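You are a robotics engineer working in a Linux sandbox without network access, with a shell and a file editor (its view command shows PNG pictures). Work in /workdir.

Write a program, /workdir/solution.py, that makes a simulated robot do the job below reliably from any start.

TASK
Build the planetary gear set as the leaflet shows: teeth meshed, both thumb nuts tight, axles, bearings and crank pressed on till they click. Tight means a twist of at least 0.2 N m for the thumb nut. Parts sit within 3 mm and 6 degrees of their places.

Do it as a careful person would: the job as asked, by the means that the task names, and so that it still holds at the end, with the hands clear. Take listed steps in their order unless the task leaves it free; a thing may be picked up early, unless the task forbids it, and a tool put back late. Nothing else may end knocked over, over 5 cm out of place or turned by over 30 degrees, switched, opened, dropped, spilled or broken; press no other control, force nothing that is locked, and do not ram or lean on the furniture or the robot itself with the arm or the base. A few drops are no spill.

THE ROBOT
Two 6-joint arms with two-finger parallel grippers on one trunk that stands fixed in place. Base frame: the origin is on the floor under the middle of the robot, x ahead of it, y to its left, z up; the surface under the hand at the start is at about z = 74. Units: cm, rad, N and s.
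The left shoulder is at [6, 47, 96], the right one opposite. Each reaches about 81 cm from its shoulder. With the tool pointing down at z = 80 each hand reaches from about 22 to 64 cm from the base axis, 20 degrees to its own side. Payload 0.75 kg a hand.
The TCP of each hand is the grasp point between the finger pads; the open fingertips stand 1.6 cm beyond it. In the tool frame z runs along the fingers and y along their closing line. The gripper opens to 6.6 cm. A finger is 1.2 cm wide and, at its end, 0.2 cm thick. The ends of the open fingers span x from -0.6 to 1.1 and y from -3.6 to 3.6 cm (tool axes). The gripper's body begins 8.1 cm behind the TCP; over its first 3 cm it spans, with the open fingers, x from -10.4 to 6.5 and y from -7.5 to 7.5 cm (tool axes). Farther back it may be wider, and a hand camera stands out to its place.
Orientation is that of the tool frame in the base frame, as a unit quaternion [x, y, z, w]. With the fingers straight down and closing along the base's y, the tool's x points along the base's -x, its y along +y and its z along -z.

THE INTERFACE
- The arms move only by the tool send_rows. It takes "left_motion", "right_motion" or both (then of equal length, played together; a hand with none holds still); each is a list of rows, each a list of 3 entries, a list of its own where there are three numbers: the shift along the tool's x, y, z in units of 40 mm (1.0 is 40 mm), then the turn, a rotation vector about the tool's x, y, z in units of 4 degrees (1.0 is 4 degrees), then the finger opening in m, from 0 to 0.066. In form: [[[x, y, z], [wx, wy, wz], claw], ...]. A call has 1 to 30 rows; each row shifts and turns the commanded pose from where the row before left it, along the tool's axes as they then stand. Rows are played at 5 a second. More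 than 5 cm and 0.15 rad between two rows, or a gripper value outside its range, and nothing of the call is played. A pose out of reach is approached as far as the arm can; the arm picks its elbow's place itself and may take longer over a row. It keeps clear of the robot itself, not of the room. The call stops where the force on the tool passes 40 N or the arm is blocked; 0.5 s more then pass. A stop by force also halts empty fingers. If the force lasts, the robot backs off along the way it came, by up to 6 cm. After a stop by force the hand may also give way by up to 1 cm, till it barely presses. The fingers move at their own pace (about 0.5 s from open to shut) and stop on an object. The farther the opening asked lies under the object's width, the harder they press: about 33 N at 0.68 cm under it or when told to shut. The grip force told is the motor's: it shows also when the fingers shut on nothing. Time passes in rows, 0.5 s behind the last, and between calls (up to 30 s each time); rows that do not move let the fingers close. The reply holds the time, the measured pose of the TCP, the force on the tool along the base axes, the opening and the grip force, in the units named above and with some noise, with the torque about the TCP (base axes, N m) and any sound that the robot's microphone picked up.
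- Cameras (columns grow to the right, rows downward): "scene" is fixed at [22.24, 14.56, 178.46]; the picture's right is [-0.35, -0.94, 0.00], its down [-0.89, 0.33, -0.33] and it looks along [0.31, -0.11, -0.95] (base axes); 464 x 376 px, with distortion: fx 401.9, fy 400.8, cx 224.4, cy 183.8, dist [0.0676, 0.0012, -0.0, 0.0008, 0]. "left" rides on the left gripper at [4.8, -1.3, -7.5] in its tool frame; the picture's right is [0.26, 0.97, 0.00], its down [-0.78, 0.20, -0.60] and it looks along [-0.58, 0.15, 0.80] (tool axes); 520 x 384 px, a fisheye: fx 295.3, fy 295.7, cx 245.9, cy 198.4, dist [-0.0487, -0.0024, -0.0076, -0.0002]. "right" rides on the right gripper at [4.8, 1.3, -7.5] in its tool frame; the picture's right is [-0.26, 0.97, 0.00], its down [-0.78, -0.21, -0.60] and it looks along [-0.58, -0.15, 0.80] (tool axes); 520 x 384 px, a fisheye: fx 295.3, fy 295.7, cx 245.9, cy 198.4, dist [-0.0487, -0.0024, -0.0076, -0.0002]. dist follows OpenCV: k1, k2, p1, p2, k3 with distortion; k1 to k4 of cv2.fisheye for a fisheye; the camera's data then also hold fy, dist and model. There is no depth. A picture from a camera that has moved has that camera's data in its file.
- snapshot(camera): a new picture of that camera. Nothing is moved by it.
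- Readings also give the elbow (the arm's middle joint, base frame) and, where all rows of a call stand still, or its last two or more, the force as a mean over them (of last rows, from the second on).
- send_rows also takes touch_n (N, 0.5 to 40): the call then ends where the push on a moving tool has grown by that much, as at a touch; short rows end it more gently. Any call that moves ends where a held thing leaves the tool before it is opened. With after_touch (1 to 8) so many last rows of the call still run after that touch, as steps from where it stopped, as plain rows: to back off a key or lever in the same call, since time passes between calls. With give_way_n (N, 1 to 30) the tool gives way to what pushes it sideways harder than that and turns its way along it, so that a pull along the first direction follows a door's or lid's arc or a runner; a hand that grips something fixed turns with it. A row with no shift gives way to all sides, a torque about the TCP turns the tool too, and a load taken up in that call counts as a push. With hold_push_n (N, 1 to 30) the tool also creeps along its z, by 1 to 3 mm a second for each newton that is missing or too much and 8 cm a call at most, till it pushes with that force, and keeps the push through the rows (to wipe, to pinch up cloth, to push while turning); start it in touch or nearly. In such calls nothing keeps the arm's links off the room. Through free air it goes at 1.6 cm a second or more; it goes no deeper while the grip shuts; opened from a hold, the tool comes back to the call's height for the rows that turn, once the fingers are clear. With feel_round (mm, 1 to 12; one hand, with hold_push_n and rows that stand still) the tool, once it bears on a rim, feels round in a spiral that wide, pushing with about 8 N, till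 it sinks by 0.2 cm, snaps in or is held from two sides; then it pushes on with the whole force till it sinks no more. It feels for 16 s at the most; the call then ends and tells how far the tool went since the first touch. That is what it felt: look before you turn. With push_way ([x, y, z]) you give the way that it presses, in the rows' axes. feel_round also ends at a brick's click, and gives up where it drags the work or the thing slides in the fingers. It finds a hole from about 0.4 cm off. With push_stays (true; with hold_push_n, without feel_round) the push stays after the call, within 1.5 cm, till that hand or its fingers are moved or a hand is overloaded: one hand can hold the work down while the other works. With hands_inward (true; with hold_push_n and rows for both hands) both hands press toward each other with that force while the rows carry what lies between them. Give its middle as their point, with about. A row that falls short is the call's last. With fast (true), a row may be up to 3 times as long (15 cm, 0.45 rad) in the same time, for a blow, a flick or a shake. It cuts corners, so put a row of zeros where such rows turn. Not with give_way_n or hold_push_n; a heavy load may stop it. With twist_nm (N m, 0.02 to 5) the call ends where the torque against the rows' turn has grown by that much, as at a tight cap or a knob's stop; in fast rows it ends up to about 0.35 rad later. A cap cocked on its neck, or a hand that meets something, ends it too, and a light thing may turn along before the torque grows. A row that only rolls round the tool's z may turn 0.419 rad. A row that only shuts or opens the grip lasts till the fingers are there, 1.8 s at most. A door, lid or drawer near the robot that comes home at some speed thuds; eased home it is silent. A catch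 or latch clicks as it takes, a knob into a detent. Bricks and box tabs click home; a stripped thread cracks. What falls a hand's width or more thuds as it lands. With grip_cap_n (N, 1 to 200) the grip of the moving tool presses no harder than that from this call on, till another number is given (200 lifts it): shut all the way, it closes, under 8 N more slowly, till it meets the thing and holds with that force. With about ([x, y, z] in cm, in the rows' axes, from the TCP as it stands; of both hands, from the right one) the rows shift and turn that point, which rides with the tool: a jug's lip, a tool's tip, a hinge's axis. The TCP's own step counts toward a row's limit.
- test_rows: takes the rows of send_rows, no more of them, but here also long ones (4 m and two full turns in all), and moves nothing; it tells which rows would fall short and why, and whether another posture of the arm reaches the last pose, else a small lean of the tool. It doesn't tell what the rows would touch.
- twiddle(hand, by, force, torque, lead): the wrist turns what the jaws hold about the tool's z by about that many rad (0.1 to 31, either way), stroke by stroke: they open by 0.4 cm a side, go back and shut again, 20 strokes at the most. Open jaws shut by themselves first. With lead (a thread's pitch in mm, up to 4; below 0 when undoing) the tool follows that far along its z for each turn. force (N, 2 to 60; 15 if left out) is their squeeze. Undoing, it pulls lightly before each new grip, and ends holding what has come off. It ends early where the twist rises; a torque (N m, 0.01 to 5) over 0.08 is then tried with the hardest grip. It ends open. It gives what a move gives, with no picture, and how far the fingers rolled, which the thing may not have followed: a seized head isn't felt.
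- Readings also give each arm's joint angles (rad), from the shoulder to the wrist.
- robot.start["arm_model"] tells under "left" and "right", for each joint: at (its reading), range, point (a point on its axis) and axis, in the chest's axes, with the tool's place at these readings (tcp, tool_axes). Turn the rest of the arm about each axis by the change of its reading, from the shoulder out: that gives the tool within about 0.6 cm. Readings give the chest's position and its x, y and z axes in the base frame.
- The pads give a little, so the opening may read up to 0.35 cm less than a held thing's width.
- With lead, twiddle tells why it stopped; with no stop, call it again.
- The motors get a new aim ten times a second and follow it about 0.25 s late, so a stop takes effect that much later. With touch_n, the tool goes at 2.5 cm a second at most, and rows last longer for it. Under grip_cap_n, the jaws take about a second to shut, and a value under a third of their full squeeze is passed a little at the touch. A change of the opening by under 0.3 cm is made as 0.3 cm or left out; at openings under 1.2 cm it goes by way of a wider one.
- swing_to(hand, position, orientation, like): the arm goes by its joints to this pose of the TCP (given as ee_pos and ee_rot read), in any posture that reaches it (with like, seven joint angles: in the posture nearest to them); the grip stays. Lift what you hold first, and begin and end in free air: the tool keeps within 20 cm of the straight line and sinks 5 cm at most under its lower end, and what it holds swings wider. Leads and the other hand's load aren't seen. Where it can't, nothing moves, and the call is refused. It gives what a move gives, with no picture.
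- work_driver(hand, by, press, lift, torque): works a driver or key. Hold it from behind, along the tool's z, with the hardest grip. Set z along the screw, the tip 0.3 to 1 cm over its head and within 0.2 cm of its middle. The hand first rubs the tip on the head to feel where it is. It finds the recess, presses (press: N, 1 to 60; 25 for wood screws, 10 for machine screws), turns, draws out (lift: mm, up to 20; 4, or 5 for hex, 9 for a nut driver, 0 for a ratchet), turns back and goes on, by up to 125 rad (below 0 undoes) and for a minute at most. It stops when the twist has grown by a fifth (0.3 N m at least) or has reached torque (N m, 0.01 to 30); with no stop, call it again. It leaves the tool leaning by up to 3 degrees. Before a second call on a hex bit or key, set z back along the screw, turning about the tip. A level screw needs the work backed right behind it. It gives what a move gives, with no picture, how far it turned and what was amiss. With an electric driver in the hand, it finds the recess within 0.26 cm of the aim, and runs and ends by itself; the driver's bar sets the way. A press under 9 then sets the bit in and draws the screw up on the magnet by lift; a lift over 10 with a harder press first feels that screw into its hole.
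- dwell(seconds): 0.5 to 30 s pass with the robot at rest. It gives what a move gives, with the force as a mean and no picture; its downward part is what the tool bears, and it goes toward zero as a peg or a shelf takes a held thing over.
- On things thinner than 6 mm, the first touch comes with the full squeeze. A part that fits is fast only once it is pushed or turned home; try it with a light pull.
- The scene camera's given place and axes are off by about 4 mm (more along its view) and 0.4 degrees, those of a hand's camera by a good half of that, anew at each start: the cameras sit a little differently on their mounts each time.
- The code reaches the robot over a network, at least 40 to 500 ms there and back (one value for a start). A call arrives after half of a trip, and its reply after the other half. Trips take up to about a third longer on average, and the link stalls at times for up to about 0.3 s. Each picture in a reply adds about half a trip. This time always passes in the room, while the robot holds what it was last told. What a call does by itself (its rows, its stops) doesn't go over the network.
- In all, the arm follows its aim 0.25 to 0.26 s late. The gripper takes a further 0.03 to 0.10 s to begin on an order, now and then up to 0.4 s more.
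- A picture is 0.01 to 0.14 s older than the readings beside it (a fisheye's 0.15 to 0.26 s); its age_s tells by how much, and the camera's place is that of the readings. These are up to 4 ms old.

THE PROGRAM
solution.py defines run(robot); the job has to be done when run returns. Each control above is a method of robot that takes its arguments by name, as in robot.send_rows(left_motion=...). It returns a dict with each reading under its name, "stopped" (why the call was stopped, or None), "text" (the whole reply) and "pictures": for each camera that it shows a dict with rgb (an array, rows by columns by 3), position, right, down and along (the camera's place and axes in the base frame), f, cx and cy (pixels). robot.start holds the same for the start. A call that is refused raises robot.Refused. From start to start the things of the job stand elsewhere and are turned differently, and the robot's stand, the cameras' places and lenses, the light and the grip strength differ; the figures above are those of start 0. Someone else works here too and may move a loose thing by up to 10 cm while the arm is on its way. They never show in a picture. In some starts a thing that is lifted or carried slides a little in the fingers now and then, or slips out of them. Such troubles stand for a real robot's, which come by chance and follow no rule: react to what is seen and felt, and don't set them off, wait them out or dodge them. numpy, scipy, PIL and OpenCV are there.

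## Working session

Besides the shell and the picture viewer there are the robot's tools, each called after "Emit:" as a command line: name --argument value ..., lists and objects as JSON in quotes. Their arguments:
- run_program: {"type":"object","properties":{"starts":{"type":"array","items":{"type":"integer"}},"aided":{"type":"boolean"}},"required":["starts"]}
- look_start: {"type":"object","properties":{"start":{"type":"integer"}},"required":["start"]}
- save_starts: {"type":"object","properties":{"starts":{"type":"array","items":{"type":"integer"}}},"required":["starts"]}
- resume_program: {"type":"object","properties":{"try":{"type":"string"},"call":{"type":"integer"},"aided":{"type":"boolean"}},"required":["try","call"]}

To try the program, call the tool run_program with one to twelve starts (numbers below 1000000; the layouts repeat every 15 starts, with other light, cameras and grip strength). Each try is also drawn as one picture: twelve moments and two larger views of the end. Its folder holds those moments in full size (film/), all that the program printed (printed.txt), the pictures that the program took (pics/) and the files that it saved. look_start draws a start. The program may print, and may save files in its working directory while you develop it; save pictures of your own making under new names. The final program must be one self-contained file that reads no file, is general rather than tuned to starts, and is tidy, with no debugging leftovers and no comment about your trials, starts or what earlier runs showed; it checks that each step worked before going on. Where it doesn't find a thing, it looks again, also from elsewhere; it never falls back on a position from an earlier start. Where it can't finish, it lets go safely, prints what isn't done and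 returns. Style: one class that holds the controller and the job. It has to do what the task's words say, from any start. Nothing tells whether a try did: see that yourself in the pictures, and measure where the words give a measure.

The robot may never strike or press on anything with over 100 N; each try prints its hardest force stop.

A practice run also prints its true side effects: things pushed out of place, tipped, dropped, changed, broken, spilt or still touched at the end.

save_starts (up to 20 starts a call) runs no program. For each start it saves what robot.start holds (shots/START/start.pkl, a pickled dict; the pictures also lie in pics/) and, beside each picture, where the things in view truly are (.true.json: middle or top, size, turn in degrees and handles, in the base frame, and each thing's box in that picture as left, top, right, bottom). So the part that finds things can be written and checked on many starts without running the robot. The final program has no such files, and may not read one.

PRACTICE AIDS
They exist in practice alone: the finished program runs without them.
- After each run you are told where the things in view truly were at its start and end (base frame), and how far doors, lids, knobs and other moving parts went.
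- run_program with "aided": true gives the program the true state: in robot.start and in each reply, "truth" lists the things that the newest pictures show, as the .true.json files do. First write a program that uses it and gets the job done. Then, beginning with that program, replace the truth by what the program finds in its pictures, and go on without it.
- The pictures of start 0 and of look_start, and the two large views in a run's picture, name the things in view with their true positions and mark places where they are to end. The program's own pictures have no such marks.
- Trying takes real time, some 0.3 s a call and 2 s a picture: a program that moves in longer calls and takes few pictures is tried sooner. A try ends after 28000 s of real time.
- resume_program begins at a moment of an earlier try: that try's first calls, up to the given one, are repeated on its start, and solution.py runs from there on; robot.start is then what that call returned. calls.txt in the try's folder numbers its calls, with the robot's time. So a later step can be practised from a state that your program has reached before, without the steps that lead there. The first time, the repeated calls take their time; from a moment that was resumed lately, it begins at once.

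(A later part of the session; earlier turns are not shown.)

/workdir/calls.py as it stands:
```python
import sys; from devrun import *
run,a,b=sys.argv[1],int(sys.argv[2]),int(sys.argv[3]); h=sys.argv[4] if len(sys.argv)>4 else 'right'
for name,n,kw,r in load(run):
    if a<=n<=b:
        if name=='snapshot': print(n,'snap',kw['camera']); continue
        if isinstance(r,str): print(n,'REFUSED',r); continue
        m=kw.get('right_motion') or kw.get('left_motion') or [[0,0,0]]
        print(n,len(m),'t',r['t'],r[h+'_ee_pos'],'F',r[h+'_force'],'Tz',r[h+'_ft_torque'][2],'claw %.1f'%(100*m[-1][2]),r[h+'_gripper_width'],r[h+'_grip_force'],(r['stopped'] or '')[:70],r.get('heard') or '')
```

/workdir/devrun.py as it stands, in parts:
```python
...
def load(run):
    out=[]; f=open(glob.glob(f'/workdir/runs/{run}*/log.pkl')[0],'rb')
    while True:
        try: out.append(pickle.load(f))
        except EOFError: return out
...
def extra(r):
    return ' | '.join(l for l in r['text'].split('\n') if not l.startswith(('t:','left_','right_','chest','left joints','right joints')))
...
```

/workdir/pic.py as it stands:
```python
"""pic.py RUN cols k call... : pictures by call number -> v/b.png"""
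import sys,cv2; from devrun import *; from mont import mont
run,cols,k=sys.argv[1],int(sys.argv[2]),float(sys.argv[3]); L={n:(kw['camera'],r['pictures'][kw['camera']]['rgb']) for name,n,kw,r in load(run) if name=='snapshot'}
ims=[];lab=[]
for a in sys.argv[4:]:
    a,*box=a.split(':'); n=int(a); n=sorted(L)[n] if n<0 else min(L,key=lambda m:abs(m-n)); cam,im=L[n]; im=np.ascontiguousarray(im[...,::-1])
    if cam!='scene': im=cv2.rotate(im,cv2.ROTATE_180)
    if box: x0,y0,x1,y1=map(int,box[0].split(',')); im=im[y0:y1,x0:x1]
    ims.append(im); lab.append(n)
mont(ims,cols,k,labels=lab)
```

```bash
cd /workdir && for s in 1 11 14; do echo == $s; cat runs/039_start$s/printed.txt | head -30;  grep 'DROP\|Error\|MISHAP' runs/039_start$s/say.txt | cut -c1-200; done
```

```text
== 1
DROP 0 axle plate [ 48.86 -19.21  78.94] [185, 188, 191]
DROP 1 sleeve free [ 41.93 -44.8   78.66] [211, 214, 217]
DROP 2 bearing here [ 63.56 -38.69  77.67] [237, 240, 243]
DROP 3 nut here [ 42.14 -35.26  78.78] [263, 266, 269]
DROP 4 axle plate [ 51.05 -17.33  79.07] [289, 292, 295]
DROP 5 knob plate [ 46.79 -15.65  78.95] [317, 320, 323]
DROP 6 axle here [ 67.16 -37.15  75.42] [344, 347, 350]
DROP 7 collar plate [ 50.55 -15.22  79.51] [374, 377, 380]
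DROP 8 sleeve here [ 58.67 -40.18  78.61] [403, 406, 409]
DROP 9 bearing plate [ 50.29 -13.14  78.34] [431, 434, 437]
DROP 10 nut free [ 53.6  -33.58  78.03] [463, 466, 469]
DROP 11 axle here [ 68.42 -40.87  75.3 ] [489, 492, 495]
DROP 12 sun here [ 60.56 -31.85  77.11] [515, 518, 521]
DROP 13 crank free [ 49.33 -41.75  76.45] [540, 543, 546]
== 11
skip bearing RuntimeError('a place of the bearing is out of reach')
DROP 0 axle free [ 61.74 -49.43  77.87] [185, 188, 191]
DROP 1 sleeve free [ 41.08 -34.    77.28] [212, 215, 218]
DROP 2 bearing free [ 48.64 -50.31  77.69] [239, 242, 245]
DROP 3 nut plate [ 50.03 -19.52  78.04] [267, 270, 273]
DROP 4 axle plate [ 50.04 -13.41  77.82] [295, 298, 301]
DROP 5 knob here [ 55.54 -46.91  78.02] [321, 324, 327]
DROP 6 axle plate [ 46.62 -15.44  77.94] [349, 352, 355]
DROP 7 collar plate [ 44.06 -12.67  78.08] [377, 380, 383]
DROP 8 sleeve plate [ 47.59 -16.15  77.87] [405, 408, 411]
    raise RuntimeError(f"a place of the {part.kind} is out of reach")
RuntimeError: a place of the bearing is out of reach
DROP 10 nut plate [ 44.42 -16.25  78.96] [435, 438, 441]
DROP 11 axle here [ 69.63 -24.66  77.  ] [461, 464, 467]
DROP 12 sun free [ 53.75 -35.31  76.8 ] [488, 491, 494]
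DROP 13 crank free [ 43.61 -43.19  76.61] [519, 522, 525]
== 14
Trying again: the sleeve isn't where it was.
Trying again: the sleeve isn't where it was.
Trying again: the sleeve isn't where it was.
Trying again: the sleeve isn't where it was.
Trying again: the sleeve isn't where it was.
Trying again: the sleeve isn't where it was.
Trying again: the sleeve isn't where it was.
skip sleeve RuntimeError("the sleeve can't be handled")
DROP 0 axle free [ 52.85 -50.59  77.86] [185, 188, 191]
DROP 1 sleeve plate [ 51.25 -18.65  79.22] [214, 217, 220]
DROP 2 bearing free [ 61.08 -49.44  76.78] [242, 245, 248]
DROP 3 nut free [ 43.39 -46.35  76.53] [268, 271, 274]
DROP 4 axle plate [ 49.36 -24.26  77.08] [298, 301, 304]
DROP 5 knob here [ 52.13 -33.4   77.86] [324, 327, 330]
DROP 6 axle free [ 46.7  -51.81  76.46] [353, 356, 359]
DROP 7 collar plate [ 52.65 -22.63  78.39] [386, 389, 392]
    MISHAP the sleeve isn't where it was 
    MISHAP the sleeve isn't where it was 
    MISHAP the sleeve isn't where it was 
    MISHAP the sleeve isn't where it was 
    MISHAP the sleeve isn't where it was 
    MISHAP the sleeve isn't where it was 
    MISHAP the sleeve isn't where it was 
    raise RuntimeError(f"the {part.kind} can't be handled")
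RuntimeError: the sleeve can't be handled
DROP 9 bearing free [ 41.85 -33.94  76.19] [542, 545, 548]
DROP 10 nut here [ 52.3  -42.41  78.33] [568, 571, 574]
DROP 11 axle here [ 68.25 -30.27  77.35] [595, 598, 601]
DROP 12 sun here [ 63.2  -29.87  77.12] [619, 622, 625]
DROP 13 crank here [ 45.99 -39.89  76.57] [644, 647, 650]
```

```bash
cd /workdir && grep -v '^    stock' runs/039_start7/say.txt | grep -v 'plate 0.0 0' | tail -60 | head -48 | cut -c1-200; python3 - <<'E'
from devrun import *
L=load('039_start7')
print([ (n,kw['camera']) for name,n,kw,r in L if name=='snapshot'][-12:])
E
```

```text
    spot nut 0.83 10 [-7.1 -2.2  0.1] [  0.  -0. -47.] 
    spot sun 0.77 63 [ 1.   0.3 -0.1] [ 0.1 -0.  11.8] 
    spot knob 0.99 95 [ 0.3  0.3 -0. ] [ 0.  -0.1 -0. ] 
    spot nut 0.4 34 [-1.   0.5 -0.2] [-0.  -0.  14.9] 
    spot nut 0.44 37 [-1.1  1.1 -0.3] [-0.   0.  34.3] 
    spot nut 0.52 16 [ 3.6 -3.8 -0.3] [ 0.   0.  28.7] 
    spot bearing 1.0 56 [-2.6  1.9  0. ] [0. 0. 0.] 
    spot bearing 0.91 51 [-5.3  2.7  0.4] [ 0.  0. -0.] 
    plan [10.2 10.6 11.7] 
    fetch nut 8.0 
    spot nut 1.0 80 [ 0.5 -0.2 -0.5] [ 0.  -0.1 -0.4] 
    spot nut 0.95 76 [ 0.7  0.4 -1.1] [-0.   0.1 -1.1] 
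    gripped nut [-0.7 -1.3 -0.6] 2.58 0.0 
    fetch sleeve 8.0 
    spot sleeve 0.98 94 [-0.4  0.1 -0.2] [0. 0. 0.] 
    spot sleeve 0.8 77 [ 0.1 -0.1 -0.2] [0.2 0.1 0. ] 
    gripped sleeve [-0.4  0.8 -0.1] 1.67 0.0 
    fetch sleeve 7.76 
    spot sleeve 0.95 91 [-0.4 -0.2 -0.2] [-0.   0.1  0. ] 
    spot sleeve 0.79 76 [ 0.4 -0.1 -0.3] [0.2 0.  0. ] 
    gripped sleeve [0.3 0.2 0.4] 1.67 4.0 
    spot plate 0.79 102 [ 0.6 -0.1 -0.2] [-0.4  0.3 -0.4] [0.2 0.1 0.2] 
    pulled [ 0.4 -0.2  3.4] [ 4.7  3.  -0.3] 
    spot plate 0.32 63 [ 1.8 -0.6 -2.2] [-0.6  0.7  1.9] [0.4 0.3 0.2] 
    spot plate 0.15 20 [-9.1  9.4 -7.4] [-1.3  1.2  3.1] [1.  0.2 0.5] 
    spot plate 0.77 137 [10.7  9.4 -2.1] [-0.7  0.7  4.9] [0.2 0.1 0.1] 
    spot plate 0.81 181 [ 0.1 -0.1 -0.1] [-0.1  0.1 -0. ] [0.2 0.1 0.2] 
    spot ring 0.93 68 [-8.9  4.3 -2.4] [-0.9  0.6 12.6] 
    spot crank 0.37 19 [-0.7  7.7  0.7] [0.1 0.1 0. ] 
    spot planet 0.81 71 [ 4.4  1.4 -0.6] [-0.1  0.   4.6] 
    spot sleeve 0.42 13 [-1.7 -0.8 -0.1] [-0.  -0.2  0. ] 
    plate [ 51.7 -17.6 -37.4] 0.7 
    plan [1.1 2.1 3.2] 
    spot plate 0.86 128 [-0.9 -0.3 -1.7] [-0.8  0.7 -0. ] [0.3 0.1 0.2] 
    spot plate 0.7 99 [-1.7  3.8  1. ] [0.7 0.1 0.7] [0.6 0.2 0.6] 
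    spot plate 0.7 100 [-0.5  0.   0.5] [0.3 0.2 0.1] [0.6 0.2 0.6] 
    spot nut 1.0 80 [ 0.5 -2.2  1.2] [-0.1 -0.  18.9] 
    spot nut 0.33 28 [ 2.5 -2.6 -0.1] [-0.   0.  29.7] 
    spot nut 1.0 17 [3.4 2.2 0.1] [-0.  -0.  41.3] 
    plate [ 51.4 -17.3 -36.7] 0.67 
    plan [1.1 2.2 3.2] 
    MISHAP the plate isn't where it was 
    spot plate 0.98 58 [ 0.7 -2.6 -0.6] [ 0.1  0.2 -0.8] [0.5 0.2 1.1] 
    spot plate 0.98 58 [ 0.1  0.  -0.2] [0.  0.1 0. ] [0.5 0.2 1.1] 
    spot plate 0.96 183 [ 0.4 -0.3 -1.5] [-0.5  0.4  0. ] [0.7 0.2 0.9] 
    spot plate 0.78 196 [-0.2 -4.2  0.5] [-0.9  0.   0.3] [0.7 0.3 1.4] 
    spot plate 0.77 194 [-0.1 -0.3  0.2] [-0.4  0.1 -0. ] [0.7 0.3 1.3] 
    spot ring 0.87 146 [ 1.7  1.  -1.1] [-0.4  0.1  7.9] 
[(185, 'right'), (188, 'right'), (191, 'right'), (194, 'right'), (197, 'right'), (200, 'right'), (203, 'right'), (207, 'right'), (210, 'right'), (214, 'right'), (229, 'right'), (233, 'right')]
```

```bash
cd /workdir && python3 calls.py 039_start7 186 245; python3 pic.py 039_start7 3 1 194 200 203 207 210 214 229 233
```

```text
186 17 t 303.5 [22.15, -11.42, 90.01] F [-2.3, -1.1, -1.0] Tz -0.05 claw 3.0 2.99 0.0  
187 1 t 304.4 [22.17, -11.43, 90.01] F [-1.3, -1.4, 0.0] Tz -0.08 claw 3.0 2.99 0.0  
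188 snap right
189 15 t 305.5 [22.28, -11.53, 90.01] F [2.1, 2.3, -0.9] Tz 0.02 claw 3.0 2.99 0.0  
190 1 t 306.3 [22.3, -11.53, 90.0] F [1.5, 2.5, -1.0] Tz 0.02 claw 3.0 2.99 0.1  
191 snap right
192 23 t 307.7 [22.31, -11.54, 90.01] F [1.7, 1.8, -1.2] Tz -0.03 claw 3.0 2.99 0.0  
193 1 t 308.5 [22.32, -11.54, 90.02] F [1.6, 1.5, -1.4] Tz 0.03 claw 3.0 2.99 0.2  
194 snap right
195 25 t 310.2 [22.59, -11.01, 90.49] F [-1.3, -1.1, -1.8] Tz 0.01 claw 3.0 2.99 0.0  
196 1 t 311.1 [22.6, -10.99, 90.5] F [-0.9, -1.3, -0.6] Tz -0.02 claw 3.0 2.99 0.2  
197 snap right
198 15 t 312.4 [22.69, -11.21, 90.66] F [3.5, 4.0, -1.5] Tz 0.04 claw 3.0 2.99 0.0  
199 1 t 313.3 [22.69, -11.21, 90.67] F [3.9, 4.3, -1.1] Tz 0.06 claw 3.0 2.99 0.1  
200 snap right
201 20 t 315.1 [23.18, -10.47, 91.19] F [0.2, 0.0, -2.1] Tz 0.09 claw 3.0 2.99 0.0  
202 1 t 315.9 [23.19, -10.45, 91.22] F [-0.1, -0.3, -1.8] Tz 0.06 claw 3.0 2.99 0.0  
203 snap right
204 30 t 317.3 [24.07, -10.79, 91.64] F [1.3, 1.5, -1.1] Tz 0.03 claw 3.0 2.99 0.1  
205 1 t 318.1 [24.08, -10.78, 91.66] F [-0.2, -0.5, -1.7] Tz 0.03 claw 3.0 2.99 0.0  
206 1 t 319.0 [24.09, -10.76, 91.68] F [-0.2, -0.9, -1.1] Tz 0.01 claw 3.0 2.99 0.0  
207 snap right
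208 28 t 325.8 [39.08, -20.1, 92.91] F [-0.5, -0.3, -1.6] Tz -0.01 claw 3.0 2.99 0.0  
209 1 t 326.6 [39.1, -20.04, 92.96] F [1.8, 0.5, -1.9] Tz 0.04 claw 3.0 2.99 0.0  
210 snap right
211 13 t 329.1 [37.35, -20.18, 94.26] F [1.9, 1.5, -2.1] Tz -0.04 claw 3.0 2.99 0.1  
212 14 t 331.4 [32.36, -17.25, 94.71] F [-3.1, -2.4, -0.5] Tz -0.01 claw 3.0 2.99 0.0  
213 1 t 332.2 [32.36, -17.24, 94.71] F [-4.2, -3.0, -0.3] Tz 0.01 claw 3.0 2.99 0.0  
214 snap right
215 30 t 333.9 [32.09, -16.94, 94.78] F [-1.1, -1.5, 0.5] Tz -0.01 claw 3.0 2.99 0.0  
216 1 t 334.7 [32.09, -16.95, 94.77] F [-1.5, -0.3, 0.8] Tz 0.0 claw 3.0 2.99 0.1  
217 10 t 337.4 [39.68, -5.36, 101.97] F [-0.5, 0.8, -0.6] Tz 0.06 claw 3.0 2.99 0.1  
218 7 t 338.2 [39.7, -5.32, 102.05] F [-0.5, -0.5, -1.7] Tz 0.0 claw 3.0 2.99 0.2  
219 7 t 339.0 [40.46, -5.8, 102.28] F [-1.1, -0.2, -1.8] Tz -0.02 claw 3.0 2.99 0.0  
220 7 t 339.9 [40.89, -6.57, 102.47] F [2.0, 1.9, -0.9] Tz -0.07 claw 3.0 2.99 0.1  
221 7 t 340.7 [40.88, -7.31, 103.37] F [5.9, 4.3, 0.5] Tz -0.06 claw 3.0 2.99 0.0  
222 7 t 342.0 [38.04, -13.68, 109.41] F [4.6, 3.3, 1.9] Tz 0.01 claw 3.0 2.99 0.2  
223 7 t 343.5 [30.06, -20.47, 119.94] F [1.0, 0.2, -2.5] Tz -0.01 claw 3.0 2.99 0.1  
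224 1 t 344.6 [30.09, -20.59, 119.96] F [0.0, 0.7, -1.6] Tz -0.01 claw 0.0 0.0 26.0  
225 1 t 346.1 [30.08, -20.59, 120.0] F [0.2, 0.2, -0.1] Tz 0.02 claw 3.0 2.99 0.1  
226 7 t 348.2 [28.28, -9.51, 121.89] F [-2.2, -3.9, -4.5] Tz -0.08 claw 3.0 2.99 0.0  
227 22 t 349.1 [28.44, -9.6, 121.87] F [1.5, 1.4, 3.8] Tz 0.01 claw 6.6 6.6 0.0  
228 1 t 349.9 [28.49, -9.53, 121.76] F [0.6, 0.9, -0.3] Tz -0.05 claw 6.6 6.6 0.0  
229 snap right
230 20 t 352.4 [29.07, -10.79, 120.75] F [4.1, 5.3, 4.8] Tz 0.01 claw 3.0 2.99 0.1  
231 29 t 353.2 [29.33, -11.03, 120.63] F [4.8, 4.7, 4.2] Tz 0.03 claw 3.0 2.99 0.1  
232 1 t 354.1 [29.34, -11.04, 120.62] F [3.9, 4.6, 4.0] Tz 0.04 claw 3.0 2.99 0.1  
233 snap right
234 30 t 355.4 [29.33, -11.06, 120.6] F [2.5, 2.6, 1.5] Tz 0.03 claw 3.0 2.99 0.1  
235 21 t 356.4 [29.03, -10.94, 121.47] F [-1.8, -1.3, -1.8] Tz 0.04 claw 3.0 2.99 0.0  
236 17 t 357.3 [29.38, -10.39, 121.94] F [-2.7, -3.3, -2.6] Tz 0.03 claw 3.0 2.99 0.0  
237 16 t 358.1 [30.36, -9.96, 122.09] F [-3.4, -3.9, -5.0] Tz -0.01 claw 3.0 2.99 0.0  
238 13 t 359.0 [31.39, -9.72, 122.05] F [-4.0, -3.3, -4.8] Tz 0.02 claw 3.0 2.99 0.1  
239 12 t 359.9 [31.52, -9.6, 122.12] F [-1.5, -2.3, -3.4] Tz 0.04 claw 3.0 2.99 0.1  
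240 11 t 360.7 [31.89, -9.4, 122.05] F [-4.2, -4.1, -4.8] Tz 0.01 claw 3.0 2.99 0.1  
241 13 t 361.6 [32.11, -9.2, 121.99] F [-4.5, -4.1, -5.1] Tz -0.04 claw 3.0 2.99 0.1  
242 12 t 362.4 [32.68, -9.18, 121.39] F [-0.9, -0.4, 1.1] Tz 0.04 claw 3.0 2.99 0.0  
243 1 t 363.5 [32.8, -9.11, 121.12] F [-4.1, -4.1, -4.7] Tz -0.01 claw 0.0 0.0 25.6  
244 1 t 365.4 [32.79, -9.12, 121.13] F [-0.4, -0.5, -2.0] Tz -0.03 claw 3.0 2.99 0.0  
```

View /workdir/v/b.png

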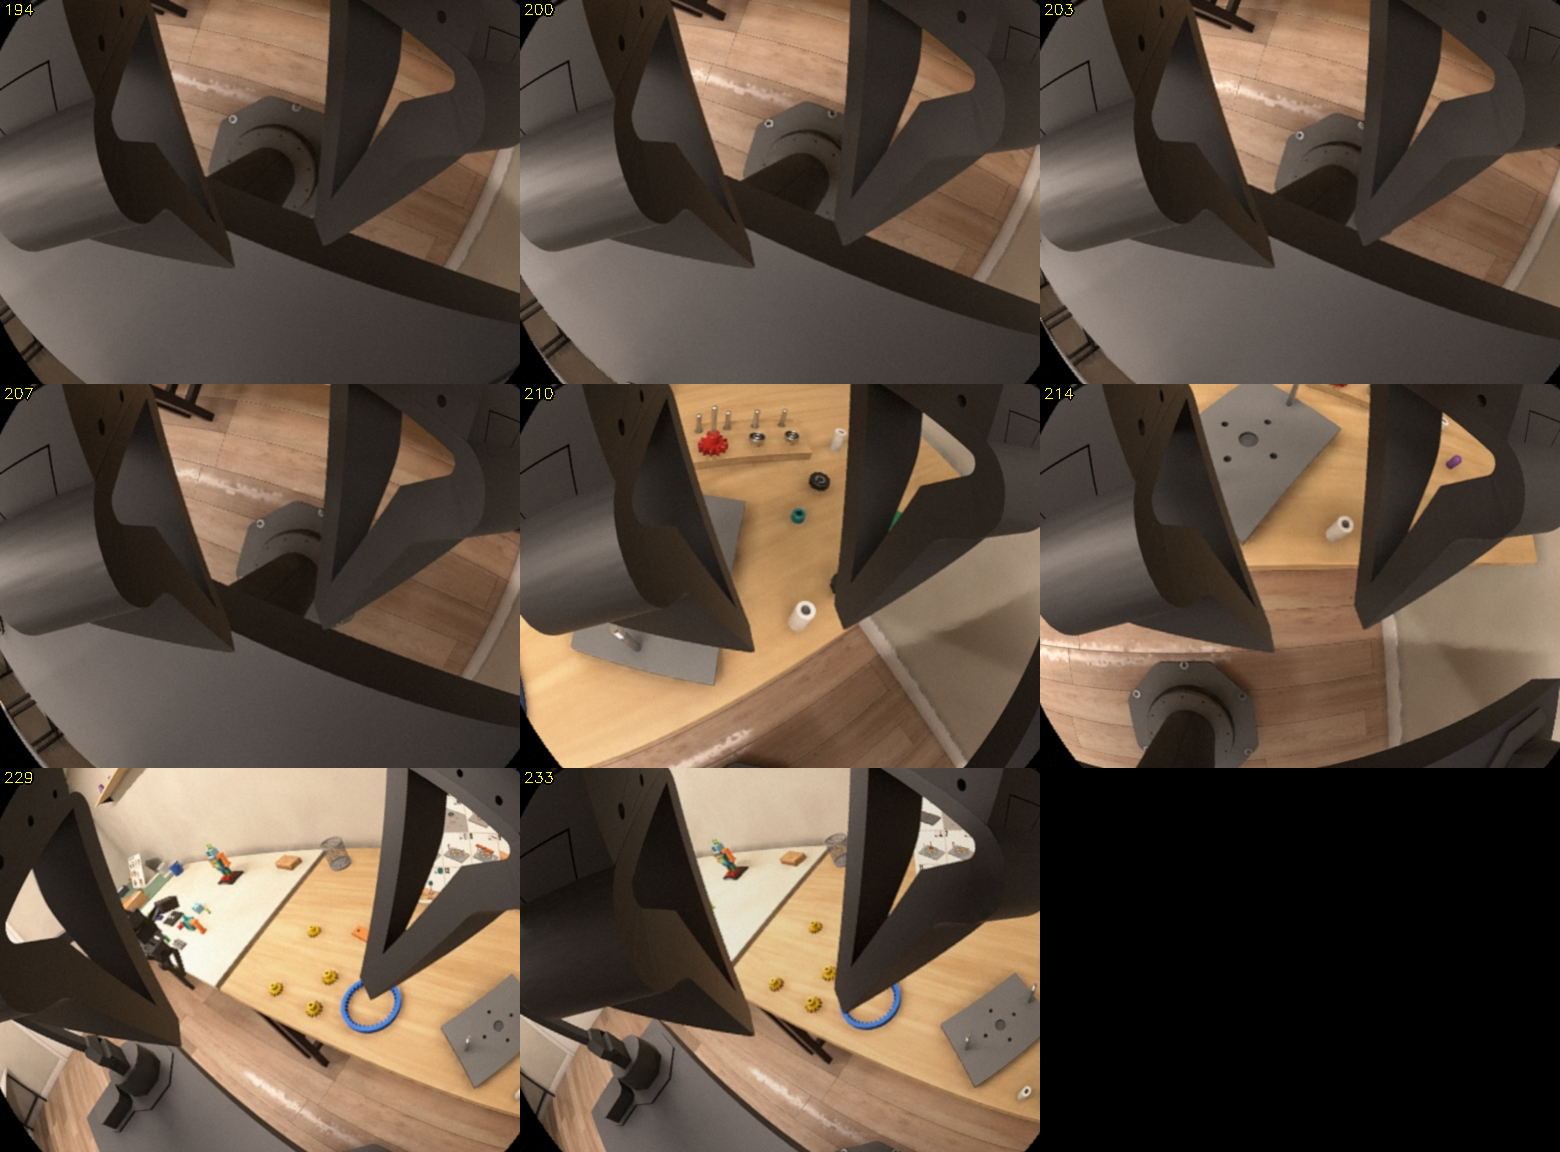

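```bash
cd /workdir && python3 - <<'E'
from devrun import *
L=load('039_start7')
for name,n,kw,r in L:
    if 160<=n<=190 or 204<=n<=226:
        if name=='snapshot': print(n,'snap'); continue
        m=kw.get('right_motion') or kw.get('left_motion')
        print(n,len(m),r['t'],r['right_ee_pos'],np.round(r['right_joint angles'],2),r['stopped'],extra(r)[:260])
E
```

```text
160 7 261.8 [58.21, -14.43, 84.52] [ 0.66  0.68  0.    1.53  1.97 -0.34 -3.04] None right hand out of reach, approached as far as the arm can: row 4 (row 4: joint 6 at its end (1 is at the shoulder); short by 2.3 cm and 0.14 rad)
161 7 263.9 [59.97, -7.75, 90.55] [ 0.68  0.72  0.    1.52  0.4  -0.41 -2.12] None 
162 25 265.5 [55.97, -13.95, 88.27] [ 0.68  0.56  0.    1.65  1.79 -0.31 -3.04] None right hand out of reach, approached as far as the arm can: row 5 (row 5: joint 6 at its end (1 is at the shoulder); short by 1.8 cm and 0.14 rad)
163 1 266.8 [56.0, -14.05, 88.29] [ 0.68  0.56  0.    1.65  1.79 -0.31 -3.04] None 
164 1 267.8 [56.02, -14.1, 88.31] [ 0.68  0.55  0.    1.65  1.79 -0.31 -3.04] None 
165 6 269.8 [61.48, -6.82, 97.11] [ 0.64  0.64  0.    1.4   0.26 -0.19 -1.96] None 
166 30 275.8 [38.09, -9.77, 125.32] [ 0.6   0.47  0.    1.44 -0.7  -1.82 -1.84] None right hand out of reach, approached as far as the arm can: row 27 (row 27: joint 5 at its end (1 is at the shoulder); short by 1.3 cm and 0.122 rad)
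167 14 276.7 [38.05, -9.79, 125.35] [ 0.6   0.48  0.    1.44 -0.7  -1.83 -1.85] None right hand out of reach, approached as far as the arm can: row 1 (row 1: joint 5 at its end (1 is at the shoulder); short by 1.5 cm and 0.122 rad)
168 1 277.5 [38.05, -9.78, 125.36] [ 0.6   0.48  0.    1.44 -0.7  -1.83 -1.85] None 
169 snap
170 30 284.4 [24.18, -7.78, 95.07] [ 0.68  0.44  0.    1.86 -1.85 -1.44 -2.34] None 
171 12 287.5 [30.78, -16.85, 89.48] [ 0.62  0.44  0.    1.66 -2.61 -1.44 -2.35] None 
172 1 288.4 [30.8, -16.84, 89.48] [ 0.62  0.44  0.    1.66 -2.61 -1.44 -2.35] None 
173 snap
174 16 292.0 [18.52, -18.48, 84.79] [ 0.81  0.43  0.    1.95 -2.57 -1.37 -2.75] None right hand out of reach, approached as far as the arm can: row 10 (row 10: the arm would meet the robot's body; short by 1.3 cm and 0.052 rad)
175 25 293.1 [18.49, -18.47, 84.74] [ 0.81  0.43  0.    1.96 -2.57 -1.37 -2.75] None right hand out of reach, approached as far as the arm can: row 2 (row 2: the arm would meet the robot's body; short by 0.3 cm and 0.017 rad)
176 1 293.9 [18.48, -18.47, 84.74] [ 0.81  0.43  0.    1.96 -2.57 -1.37 -2.75] None 
177 snap
178 2 295.3 [16.53, -15.1, 86.83] [ 0.86  0.43  0.    1.92 -2.42 -1.41 -2.79] None 
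179 19 297.7 [19.08, -10.23, 87.22] [ 0.88  0.63  0.    1.59 -2.42 -1.61 -3.05] None right hand out of reach, approached as far as the arm can: row 9 (row 9: joint 6 at its end (1 is at the shoulder); short by 0.8 cm and 0.052 rad)
180 1 298.5 [19.1, -10.22, 87.23] [ 0.88  0.63  0.    1.59 -2.42 -1.61 -3.05] None 
181 snap
182 1 299.7 [19.23, -9.15, 87.85] [ 0.9   0.64  0.    1.54 -2.41 -1.63 -3.05] None 
183 20 300.9 [19.78, -9.06, 88.08] [ 0.9   0.65  0.    1.51 -2.43 -1.65 -3.06] None right hand out of reach, approached as far as the arm can: row 3 (row 3: joint 6 at its end (1 is at the shoulder); short by 0.7 cm and 0.052 rad)
184 1 301.8 [19.79, -9.05, 88.08] [ 0.9   0.65  0.    1.5  -2.43 -1.65 -3.06] None 
185 snap
186 17 303.5 [22.15, -11.42, 90.01] [ 0.86  0.66  0.    1.41 -2.54 -1.82 -3.01] None right hand out of reach, approached as far as the arm can: row 4 (row 4: joint 5 at its end (1 is at the shoulder); short by 0.6 cm and 0.017 rad)
187 1 304.4 [22.17, -11.43, 90.01] [ 0.86  0.66  0.    1.41 -2.54 -1.82 -3.01] None 
188 snap
189 15 305.5 [22.28, -11.53, 90.01] [ 0.86  0.66  0.    1.41 -2.54 -1.82 -3.01] None right hand out of reach, approached as far as the arm can: row 1 (row 1: joint 5 at its end (1 is at the shoulder); short by 0.9 cm and 0.017 rad)
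190 1 306.3 [22.3, -11.53, 90.0] [ 0.86  0.66  0.    1.41 -2.54 -1.82 -3.01] None 
204 30 317.3 [24.07, -10.79, 91.64] [ 0.82  0.64  0.    1.37 -2.51 -1.82 -3.06] None right hand out of reach, approached as far as the arm can: row 2 (row 2: joint 5, 6 at its end (1 is at the shoulder); short by 0.7 cm and 0.017 rad)
205 1 318.1 [24.08, -10.78, 91.66] [ 0.82  0.64  0.    1.37 -2.51 -1.82 -3.06] None 
206 1 319.0 [24.09, -10.76, 91.68] [ 0.82  0.64  0.    1.36 -2.51 -1.82 -3.06] None 
207 snap
208 28 325.8 [39.08, -20.1, 92.91] [ 0.64  0.46  0.    1.39 -3.05 -1.55 -2.12] None 
209 1 326.6 [39.1, -20.04, 92.96] [ 0.64  0.46  0.    1.38 -3.05 -1.55 -2.12] None 
210 snap
211 13 329.1 [37.35, -20.18, 94.26] [ 0.67  0.44  0.    1.38 -3.06 -1.63 -2.31] None right hand out of reach, approached as far as the arm can: row 6 (row 6: joint 4 at its end (1 is at the shoulder); short by 0.7 cm and 0.087 rad)
212 14 331.4 [32.36, -17.25, 94.71] [ 0.77  0.51  0.    1.3  -2.98 -1.83 -2.44] None right hand out of reach, approached as far as the arm can: row 8 (row 8: joint 5 at its end (1 is at the shoulder); short by 1.4 cm and 0.07 rad)
213 1 332.2 [32.36, -17.24, 94.71] [ 0.77  0.51  0.    1.3  -2.98 -1.83 -2.44] None 
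214 snap
215 30 333.9 [32.09, -16.94, 94.78] [ 0.77  0.52  0.    1.3  -2.96 -1.83 -2.45] None right hand out of reach, approached as far as the arm can: row 4 (row 4: joint 5 at its end (1 is at the shoulder); short by 0.3 cm and 0.017 rad)
216 1 334.7 [32.09, -16.95, 94.77] [ 0.77  0.52  0.    1.3  -2.96 -1.83 -2.45] None 
217 10 337.4 [39.68, -5.36, 101.97] [ 0.64  0.51  0.    1.14 -2.42 -1.4  -3.06] None 
218 7 338.2 [39.7, -5.32, 102.05] [ 0.64  0.51  0.    1.13 -2.42 -1.4  -3.06] None right hand out of reach, approached as far as the arm can: row 1 (row 1: joint 6 at its end (1 is at the shoulder); short by 3.7 cm and 0.087 rad)
219 7 339.0 [40.46, -5.8, 102.28] [ 0.63  0.51  0.    1.12 -2.43 -1.4  -3.06] None right hand out of reach, approached as far as the arm can: row 1 (row 1: joint 6 at its end (1 is at the shoulder); short by 3.0 cm and 0.07 rad)
220 7 339.9 [40.89, -6.57, 102.47] [ 0.62  0.5   0.    1.12 -2.45 -1.42 -3.06] None right hand out of reach, approached as far as the arm can: row 1 (row 1: joint 6 at its end (1 is at the shoulder); short by 3.0 cm and 0.052 rad)
221 7 340.7 [40.88, -7.31, 103.37] [ 0.61  0.48  0.    1.13 -2.46 -1.42 -3.06] None right hand out of reach, approached as far as the arm can: row 1 (row 1: joint 6 at its end (1 is at the shoulder); short by 2.9 cm and 0.052 rad)
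222 7 342.0 [38.04, -13.68, 109.41] [ 0.58  0.23  0.    1.25 -2.6  -1.52 -3.06] None right hand out of reach, approached as far as the arm can: row 3 (row 3: joint 6 at its end (1 is at the shoulder); short by 3.0 cm and 0.052 rad)
223 7 343.5 [30.06, -20.47, 119.94] [ 0.76 -0.04  0.    1.15 -3.   -1.83 -2.96] None right hand out of reach, approached as far as the arm can: row 4 (row 4: joint 5 at its end (1 is at the shoulder); short by 0.8 cm and 0.017 rad)
224 1 344.6 [30.09, -20.59, 119.96] [ 0.76 -0.04  0.    1.15 -3.   -1.83 -2.96] None 
225 1 346.1 [30.08, -20.59, 120.0] [ 0.76 -0.04  0.    1.15 -3.01 -1.83 -2.96] None 
226 7 348.2 [28.28, -9.51, 121.89] [ 0.82  0.23  0.    0.81 -2.63 -1.83 -3.01] None 
```

```bash
cd /workdir && python3 - <<'E'
from devrun import *
L=load('039_start7')
for name,n,kw,r in L:
    if 125<=n<=161:
        if name=='snapshot': print(n,'snap'); continue
        m=kw.get('right_motion') or kw.get('left_motion')
        print(n,len(m),r['t'],r['right_ee_pos'],np.round(r['right_joint angles'],2),r['right_gripper_width'],r['stopped'],extra(r)[:160])
E
```

```text
125 7 207.8 [61.65, -48.09, 78.55] [-0.03  0.86  0.    1.14  0.03  1.05  0.02] 1.67 None 
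126 4 209.4 [61.87, -47.81, 78.1] [-0.02  0.87  0.    1.14  0.03  1.03  0.02] 1.67 None 
127 4 210.8 [61.56, -47.92, 77.69] [-0.02  0.88  0.    1.14  0.03  1.04  0.02] 1.67 None 
128 4 212.2 [61.69, -48.01, 77.47] [-0.03  0.88  0.    1.14  0.03  1.03  0.02] 1.67 None 
129 6 214.1 [61.73, -48.01, 77.46] [-0.03  0.88  0.    1.14  0.03  1.02  0.02] 1.67 None 
130 1 215.1 [61.71, -48.01, 77.45] [-0.03  0.88  0.    1.14  0.03  1.02  0.02] 2.86 None 
131 5 216.8 [61.77, -48.03, 79.86] [-0.03  0.84  0.    1.14  0.03  1.07  0.02] 2.86 None 
132 4 218.3 [61.75, -48.0, 88.47] [-0.03  0.73  0.    1.04  0.03  1.28  0.02] 2.86 None 
133 21 223.1 [58.99, -1.59, 89.53] [ 0.69  0.9   0.    0.86  0.1   0.67 -0.09] 2.86 None 
134 3 224.3 [58.5, -1.6, 84.7] [ 0.7   0.94  0.    0.94  0.12  0.55 -0.1 ] 2.86 None 
135 1 225.2 [58.49, -1.6, 84.67] [ 0.7   0.94  0.    0.94  0.12  0.55 -0.1 ] 2.86 None 
136 snap
137 5 227.2 [58.37, -1.46, 80.15] [ 0.7   1.02  0.    0.95  0.16  0.47 -0.15] 2.86 None 
138 4 228.7 [58.75, -1.6, 79.71] [ 0.69  1.03  0.    0.95  0.15  0.44 -0.14] 2.86 None 
139 4 230.1 [58.48, -1.72, 79.14] [ 0.69  1.03  0.    0.95  0.15  0.46 -0.13] 2.86 None 
140 1 231.6 [58.45, -1.68, 79.17] [ 0.69  1.03  0.    0.94  0.15  0.46 -0.14] 0.71 None 
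141 30 238.2 [46.41, -12.74, 78.92] [ 0.7   0.58  0.    1.88  1.64  0.02 -1.63] 0.75 None 
142 1 239.1 [46.39, -12.77, 78.92] [ 0.7   0.58  0.    1.88  1.64  0.02 -1.63] 0.75 None 
143 6 241.0 [46.17, -13.05, 78.86] [ 0.7   0.58  0.    1.89  1.63 -0.   -1.61] 0.75 None 
144 1 242.0 [46.21, -13.41, 78.75] [ 0.7   0.58  0.    1.9   1.63 -0.01 -1.62] 3.03 None 
145 20 242.9 [46.21, -13.43, 78.75] [ 0.7   0.58  0.    1.9   1.63 -0.01 -1.62] 3.03 None right hand out of reach, approached as far as the arm can: row 1 (row 1: the arm can't take that pose from this posture; short by 0.8 cm and 0.017 rad)
146 21 245.4 [42.84, -13.34, 79.69] [ 0.74  0.5   0.    1.96  2.99 -0.07 -3.  ] 6.6 None right hand out of reach, approached as far as the arm can: row 9 (row 9: joint 4, 6 at its end (1 is at the shoulder); short by 1.7 cm and 0.07 rad)
147 17 246.7 [42.44, -12.59, 80.5] [ 0.76  0.48  0.    1.96  3.02 -0.09 -3.02] 6.6 None right hand out of reach, approached as far as the arm can: row 3 (row 3: joint 4, 6 at its end (1 is at the shoulder); short by 1.7 cm and 0.087 rad)
148 1 247.5 [42.46, -12.57, 80.53] [ 0.76  0.48  0.    1.96  3.02 -0.09 -3.02] 6.6 None 
149 snap
150 6 249.8 [42.46, -11.26, 81.31] [ 0.78  0.48  0.    1.93  3.08 -0.1  -3.04] 2.99 None right hand out of reach, approached as far as the arm can: row 1 (row 1: joint 4, 6 at its end (1 is at the shoulder); short by 2.3 cm and 0.07 rad)
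151 16 250.9 [42.35, -10.87, 81.53] [ 0.78  0.48  0.    1.91  3.07 -0.12 -3.05] 2.99 None right hand out of reach, approached as far as the arm can: row 2 (row 2: joint 4, 6 at its end (1 is at the shoulder); short by 0.7 cm and 0.035 rad)
152 15 251.9 [42.23, -10.72, 81.58] [ 0.79  0.48  0.    1.91  3.04 -0.12 -3.04] 2.99 None right hand out of reach, approached as far as the arm can: row 2 (row 2: joint 4, 6 at its end (1 is at the shoulder); short by 0.9 cm and 0.052 rad)
153 1 252.8 [42.24, -10.71, 81.6] [ 0.79  0.48  0.    1.91  3.04 -0.12 -3.04] 2.99 None 
154 snap
155 21 254.2 [42.32, -10.12, 82.03] [ 0.8   0.48  0.    1.9   3.08 -0.13 -3.05] 2.99 None right hand out of reach, approached as far as the arm can: row 3 (row 3: joint 4, 6 at its end (1 is at the shoulder); short by 0.8 cm and 0.07 rad)
156 7 255.6 [46.44, -9.13, 82.81] [ 0.76  0.54  0.    1.82  2.51 -0.03 -2.82] 2.99 None right hand out of reach, approached as far as the arm can: row 3 (row 3: the arm can't take that pose from this posture; short by 0.4 cm and 0.035 rad)
157 7 256.5 [46.84, -8.76, 83.01] [ 0.76  0.55  0.    1.8   2.39 -0.03 -2.72] 2.99 None right hand out of reach, approached as far as the arm can: row 1 (row 1: the arm can't take that pose from this posture; short by 1.0 cm and 0.07 rad)
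158 7 257.4 [46.99, -8.66, 83.04] [ 0.76  0.55  0.    1.8   2.34 -0.02 -2.68] 2.99 None right hand out of reach, approached as far as the arm can: row 1 (row 1: the arm can't take that pose from this posture; short by 1.0 cm and 0.07 rad)
159 7 260.1 [54.44, -8.12, 84.94] [ 0.7   0.68  0.    1.69  0.18 -0.33 -1.21] 2.99 None 
160 7 261.8 [58.21, -14.43, 84.52] [ 0.66  0.68  0.    1.53  1.97 -0.34 -3.04] 2.99 None right hand out of reach, approached as far as the arm can: row 4 (row 4: joint 6 at its end (1 is at the shoulder); short by 2.3 cm and 0.14 rad)
161 7 263.9 [59.97, -7.75, 90.55] [ 0.68  0.72  0.    1.52  0.4  -0.41 -2.12] 2.99 None 
```

```bash
cd /workdir && grep -n -A32 'def pull(' src_038/f_site.py; grep -A12 'plan ' runs/038_start7/say.txt | grep -v spot | head -30; grep -B8 -A3 MISHAP runs/039_start14/say.txt | head -60; grep -B18 'place of the bearing is' runs/039_start11/say.txt | head -40
```

```text
54:    def pull(self, index, goal):
55-        """Draws the plate over the table by one of its posts."""
56-        hand, post = "right", new_part("post", self.plate.frame @ pose(POSTS[index]))
57-        end = upright(goal.real, goal.imag, TABLE, yaw_of(post.frame))
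58-        held = self.best_hold(hand, post, end)[0]
59-        self.claw[hand] = 3.0
60-        tool = self.best_pose(hand, post, held, post.frame, yaws_of("post"), 1.8)[0]
61-        self.travel(hand, raised(tool, POST_TOP + 1 - GRIPS["post"][0]))
62-        self.measure_plate(self.look(hand))
63-        spot = apply(self.plate.frame, POSTS[index])
64-        tool = shifted(tool, spot - post.frame[:3, 3])
65-        self.go(hand, raised(tool, 1.0), pace=1.5)
66-        self.come_down(hand, apply(tool, TIPS), within=0.2)
67-        if abs(self.grip(hand, 0) - GRIPS["post"][1]) < 0.4:
68-            self.go(hand, shifted(self.tool(hand), (end[:3, 3] - spot) * [1, 1, 0]), pace=0.8, free=False, rest=1)
69-            self.trace("pulled", self.tips(hand) - end[:3, 3], self.reply[hand + "_force"])
70-            reached = (self.tool(hand) @ held)[:2, 3] @ [1, 1j]
71-            x, y, yaw = pulled(self.plate_state()[None], 1 - 2 * index, reached)[0, -1]
72-            self.put_plate(upright(x, y, TABLE, yaw))
73-            self.push(hand, 0)
74-        self.grip(hand, 3.0)
75-        self.go(hand, raised(self.tool(hand), 6), pace=1.5)
76-        self.claw[hand] = OPEN
77-        self.travel(hand, self.outlook(hand, self.plate.frame[:3, 3], 90))
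78-        view = self.look(hand)
79-        before = self.plate.frame
80-        for turned in (0, 0.15, -0.15, 0.3, -0.3):
81-            self.put_plate(before @ pose(POSTS[index]) @ upright(0, 0, 0, turned) @ pose(-POSTS[index]))
82-            if self.spot_plate(view, np.diag(np.square([0.8, 0.8, 0.15, 0.01, 0.01, 0.1])), 16) is not None:
83-                break
84-        self.measure_plate(view)
85-        self.level_plate()
86-        self.trace("plate", self.plate_state() * [1, 1, 57.3], "off by", np.degrees(yaw_of(self.plate.frame) - yaw_of(before)), self.site_fault(self.plate_state()))
    plan [7.6 8.6 9.6] 
    gripped nut [ 0.5  0.3 -0.5] 2.55 0.0 
    gripped sleeve [ 0.9 -0.1 -0.5] 1.67 0.0 
    pulled [0.3 0.9 3.2] [ 5.   4.9 -5.2] 
    plate [ 52.8 -15.8 -50.5] off by 6.1 0.82 
--
    plan [1.1 2.1 3.1] 
    pulled [ 0.7 -0.3  3.2] [ 9.1  3.6 -2.2] 
    plate [ 52.  -16.1 -53.5] off by 0.35 -0.49 
    stock collar [0.4 0. ] 
    stock nut [0.4 0.1] 
    fetch collar 5.18 
    spot collar 0.99 67 [ 1.  -2.6 -0.3] [-0. -0. -0.] 
    spot collar 0.97 66 [-1.1  3.6 -0.3] [0.2 0.  0. ] 
    gripped collar [-0.5 -0.6 -0.5] 1.39 24.0 
DROP 7 collar plate [ 52.65 -22.63  78.39] [386, 389, 392]
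CHECKPOINT drop7 392
    fetch sleeve 7.47 
    spot sleeve 0.05 5 [0.3 3.7 0.1] [ 0.  0. -0.] 
    MISHAP the sleeve isn't where it was 
    spot ring 0.8 191 [-0.4 -0.7  0.1] [ 0.1 -0.  -1.4] 
    stock ring [1.8 2.5] 
    spot planet 0.68 66 [0.2 0.7 0. ] [ 0.   0.  31.8] 
--
    spot nut 0.99 84 [-0.1  0.5  0.6] [-0.  -0.  16.2] 
    stock nut [-0.6 -3.1] 
    stock nut [-0.6 -3.3] 
    spot sleeve 1.0 9 [-0.4  5.4  0.2] [-0. -0.  0.] 
    spot sleeve 0.76 19 [3.3 6.2 0.3] [-0. -0.  0.] 
    stock sleeve [ 29.9 -82.6] 
    fetch sleeve 8.0 
    spot sleeve 0.04 3 [-2.8 -7.7 -0. ] [ 0. -0.  0.] 
    MISHAP the sleeve isn't where it was 
    spot ring 0.79 191 [-0.1 -1.5 -0. ] [0.  0.1 0.9] 
    spot ring 0.0 0 [0. 0. 0.] [0. 0. 0.] 
    stock ring [ 0.7 -1. ] 
--
    spot nut 0.96 82 [-0.1  0.4  0.6] [-0. -0. 15.] 
    stock nut [-0.6 -2.7] 
    stock nut [-0.5 -2.8] 
    spot sleeve 1.0 12 [-0.1  5.7  0.2] [ 0.  -0.1 -0. ] 
    spot sleeve 0.7 19 [3.4 7.4 0.3] [-0. -0.  0.] 
    stock sleeve [-0.1 -0.4] 
    fetch sleeve 8.0 
    spot sleeve 0.05 3 [ -3.  -13.9   0. ] [ 0. -0. -0.] 
    MISHAP the sleeve isn't where it was 
    spot ring 0.79 192 [-0.3 -1.2 -0.2] [0.  0.1 2.5] 
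    spot ring 0.0 0 [0. 0. 0.] [0. 0. 0.] 
    stock ring [ 0.1 -0.3] 
--
    spot sleeve 0.18 12 [ 0.6 -1.  -0.1] [0. 0. 0.] 
    spot sleeve 0.0 0 [0. 0. 0.] [0. 0. 0.] 
    spot sleeve 0.61 23 [1.2 5.1 0.2] [0.  0.1 0. ] 
    spot sleeve 0.28 27 [ 9.5 -4.6  0.2] [0.2 0.1 0. ] 
    spot sleeve 0.74 26 [-8.1 -5.7 -0.1] [-0.  -0.4 -0. ] 
    stock sleeve [-29.9  71.5] 
    fetch sleeve 7.76 
    spot sleeve 0.05 5 [ 0.4 14.6  0.1] [0. 0. 0.] 
    MISHAP the sleeve isn't where it was 
    spot ring 0.8 192 [-0.5 -0.3  0.1] [ 0.1 -0.   4.7] 
    stock ring [ 0.1 -0.7] 
    spot sun 0.86 18 [-0.1 -3.7  0. ] [ 0.  0. 21.] 
--
    spot nut 1.0 9 [ 0.8 -6.5 -0.2] [  0.  -0. -34.] 
    stock nut [-0.7 -2.9] 
    stock nut [-0.5 -3.1] 
    spot sleeve 1.0 9 [-0.5  6.3  0.2] [-0. -0.  0.] 
    spot sleeve 0.72 18 [3.2 6.3 0.3] [-0. -0.  0.] 
    stock sleeve [ 30.  -71.6] 
    fetch sleeve 8.0 
    spot sleeve 0.04 2 [ -3.3 -14.1  -0. ] [ 0. -0.  0.] 
CHECKPOINT drop8 411
    fetch bearing 0.57 
Traceback (most recent call last):
  File "/workdir/dropdata.py", line 12, in run
    b.persist(b.fetch,part,b.plate.frame@pose(2.4*UP))
    ~~~~~~~~~^^^^^^^^^^^^^^^^^^^^^^^^^^^^^^^^^^^^^^^^^
  File "/workdir/gear.py", line 1872, in persist
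    return action(part, *arguments)
  File "/workdir/gear.py", line 1623, in fetch
    self.take("right", part, held)
    ~~~~~~~~~^^^^^^^^^^^^^^^^^^^^^
  File "/workdir/gear.py", line 1439, in take
    self.grasp(hand, part, held)
    ~~~~~~~~~~^^^^^^^^^^^^^^^^^^
  File "/workdir/gear.py", line 1413, in grasp
    tool = self.planned_pose(hand, part, held, frame, TAKING)
  File "/workdir/gear.py", line 1271, in planned_pose
    raise RuntimeError(f"a place of the {part.kind} is out of reach")
RuntimeError: a place of the bearing is out of reach
```

```bash
cd /workdir && python3 - <<'E'
from devrun import *
L=load('039_start14')
print([ (n) for name,n,kw,r in L if name=='snapshot' and 385<n<450])
for name,n,kw,r in L:
    if name=='snapshot' and n in (214,217,220,392,395,396,397):
        print(n,[(t['name'],t.get('middle') or t.get('top')) for t in r['truth'] if 'sleeve' in t['name']])
print(L[0][3]['truth'][0])
E
python3 pic.py 039_start14 3 1 214 217 220 396 400 404 408 412 416; tail -40 runs/039_start14/printed.txt | cut -c1-200
```

```text
[386, 389, 392, 396, 401, 404, 407, 410, 413, 417, 422, 425, 428, 431, 434, 438, 443, 446, 449]
214 [('spacer sleeve', None), ('spacer sleeve', None)]
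217 [('spacer sleeve', None), ('spacer sleeve', None)]
220 [('spacer sleeve', None), ('spacer sleeve', None)]
392 [('spacer sleeve', None), ('spacer sleeve', None)]
396 [('spacer sleeve', None), ('spacer sleeve', None)]
{'name': 'gear set base', 'centre': [62.1, -8.7, 77.9], 'size': [19.6, 14.4, 7.8], 'yaw': -99.0, 'tilt': 0, 'foot_top_z': [74.0, 81.8]}
Trying again: the sleeve isn't where it was.
Trying again: the sleeve isn't where it was.
Trying again: the sleeve isn't where it was.
Trying again: the sleeve isn't where it was.
Trying again: the sleeve isn't where it was.
Trying again: the sleeve isn't where it was.
Trying again: the sleeve isn't where it was.
skip sleeve RuntimeError("the sleeve can't be handled")
```

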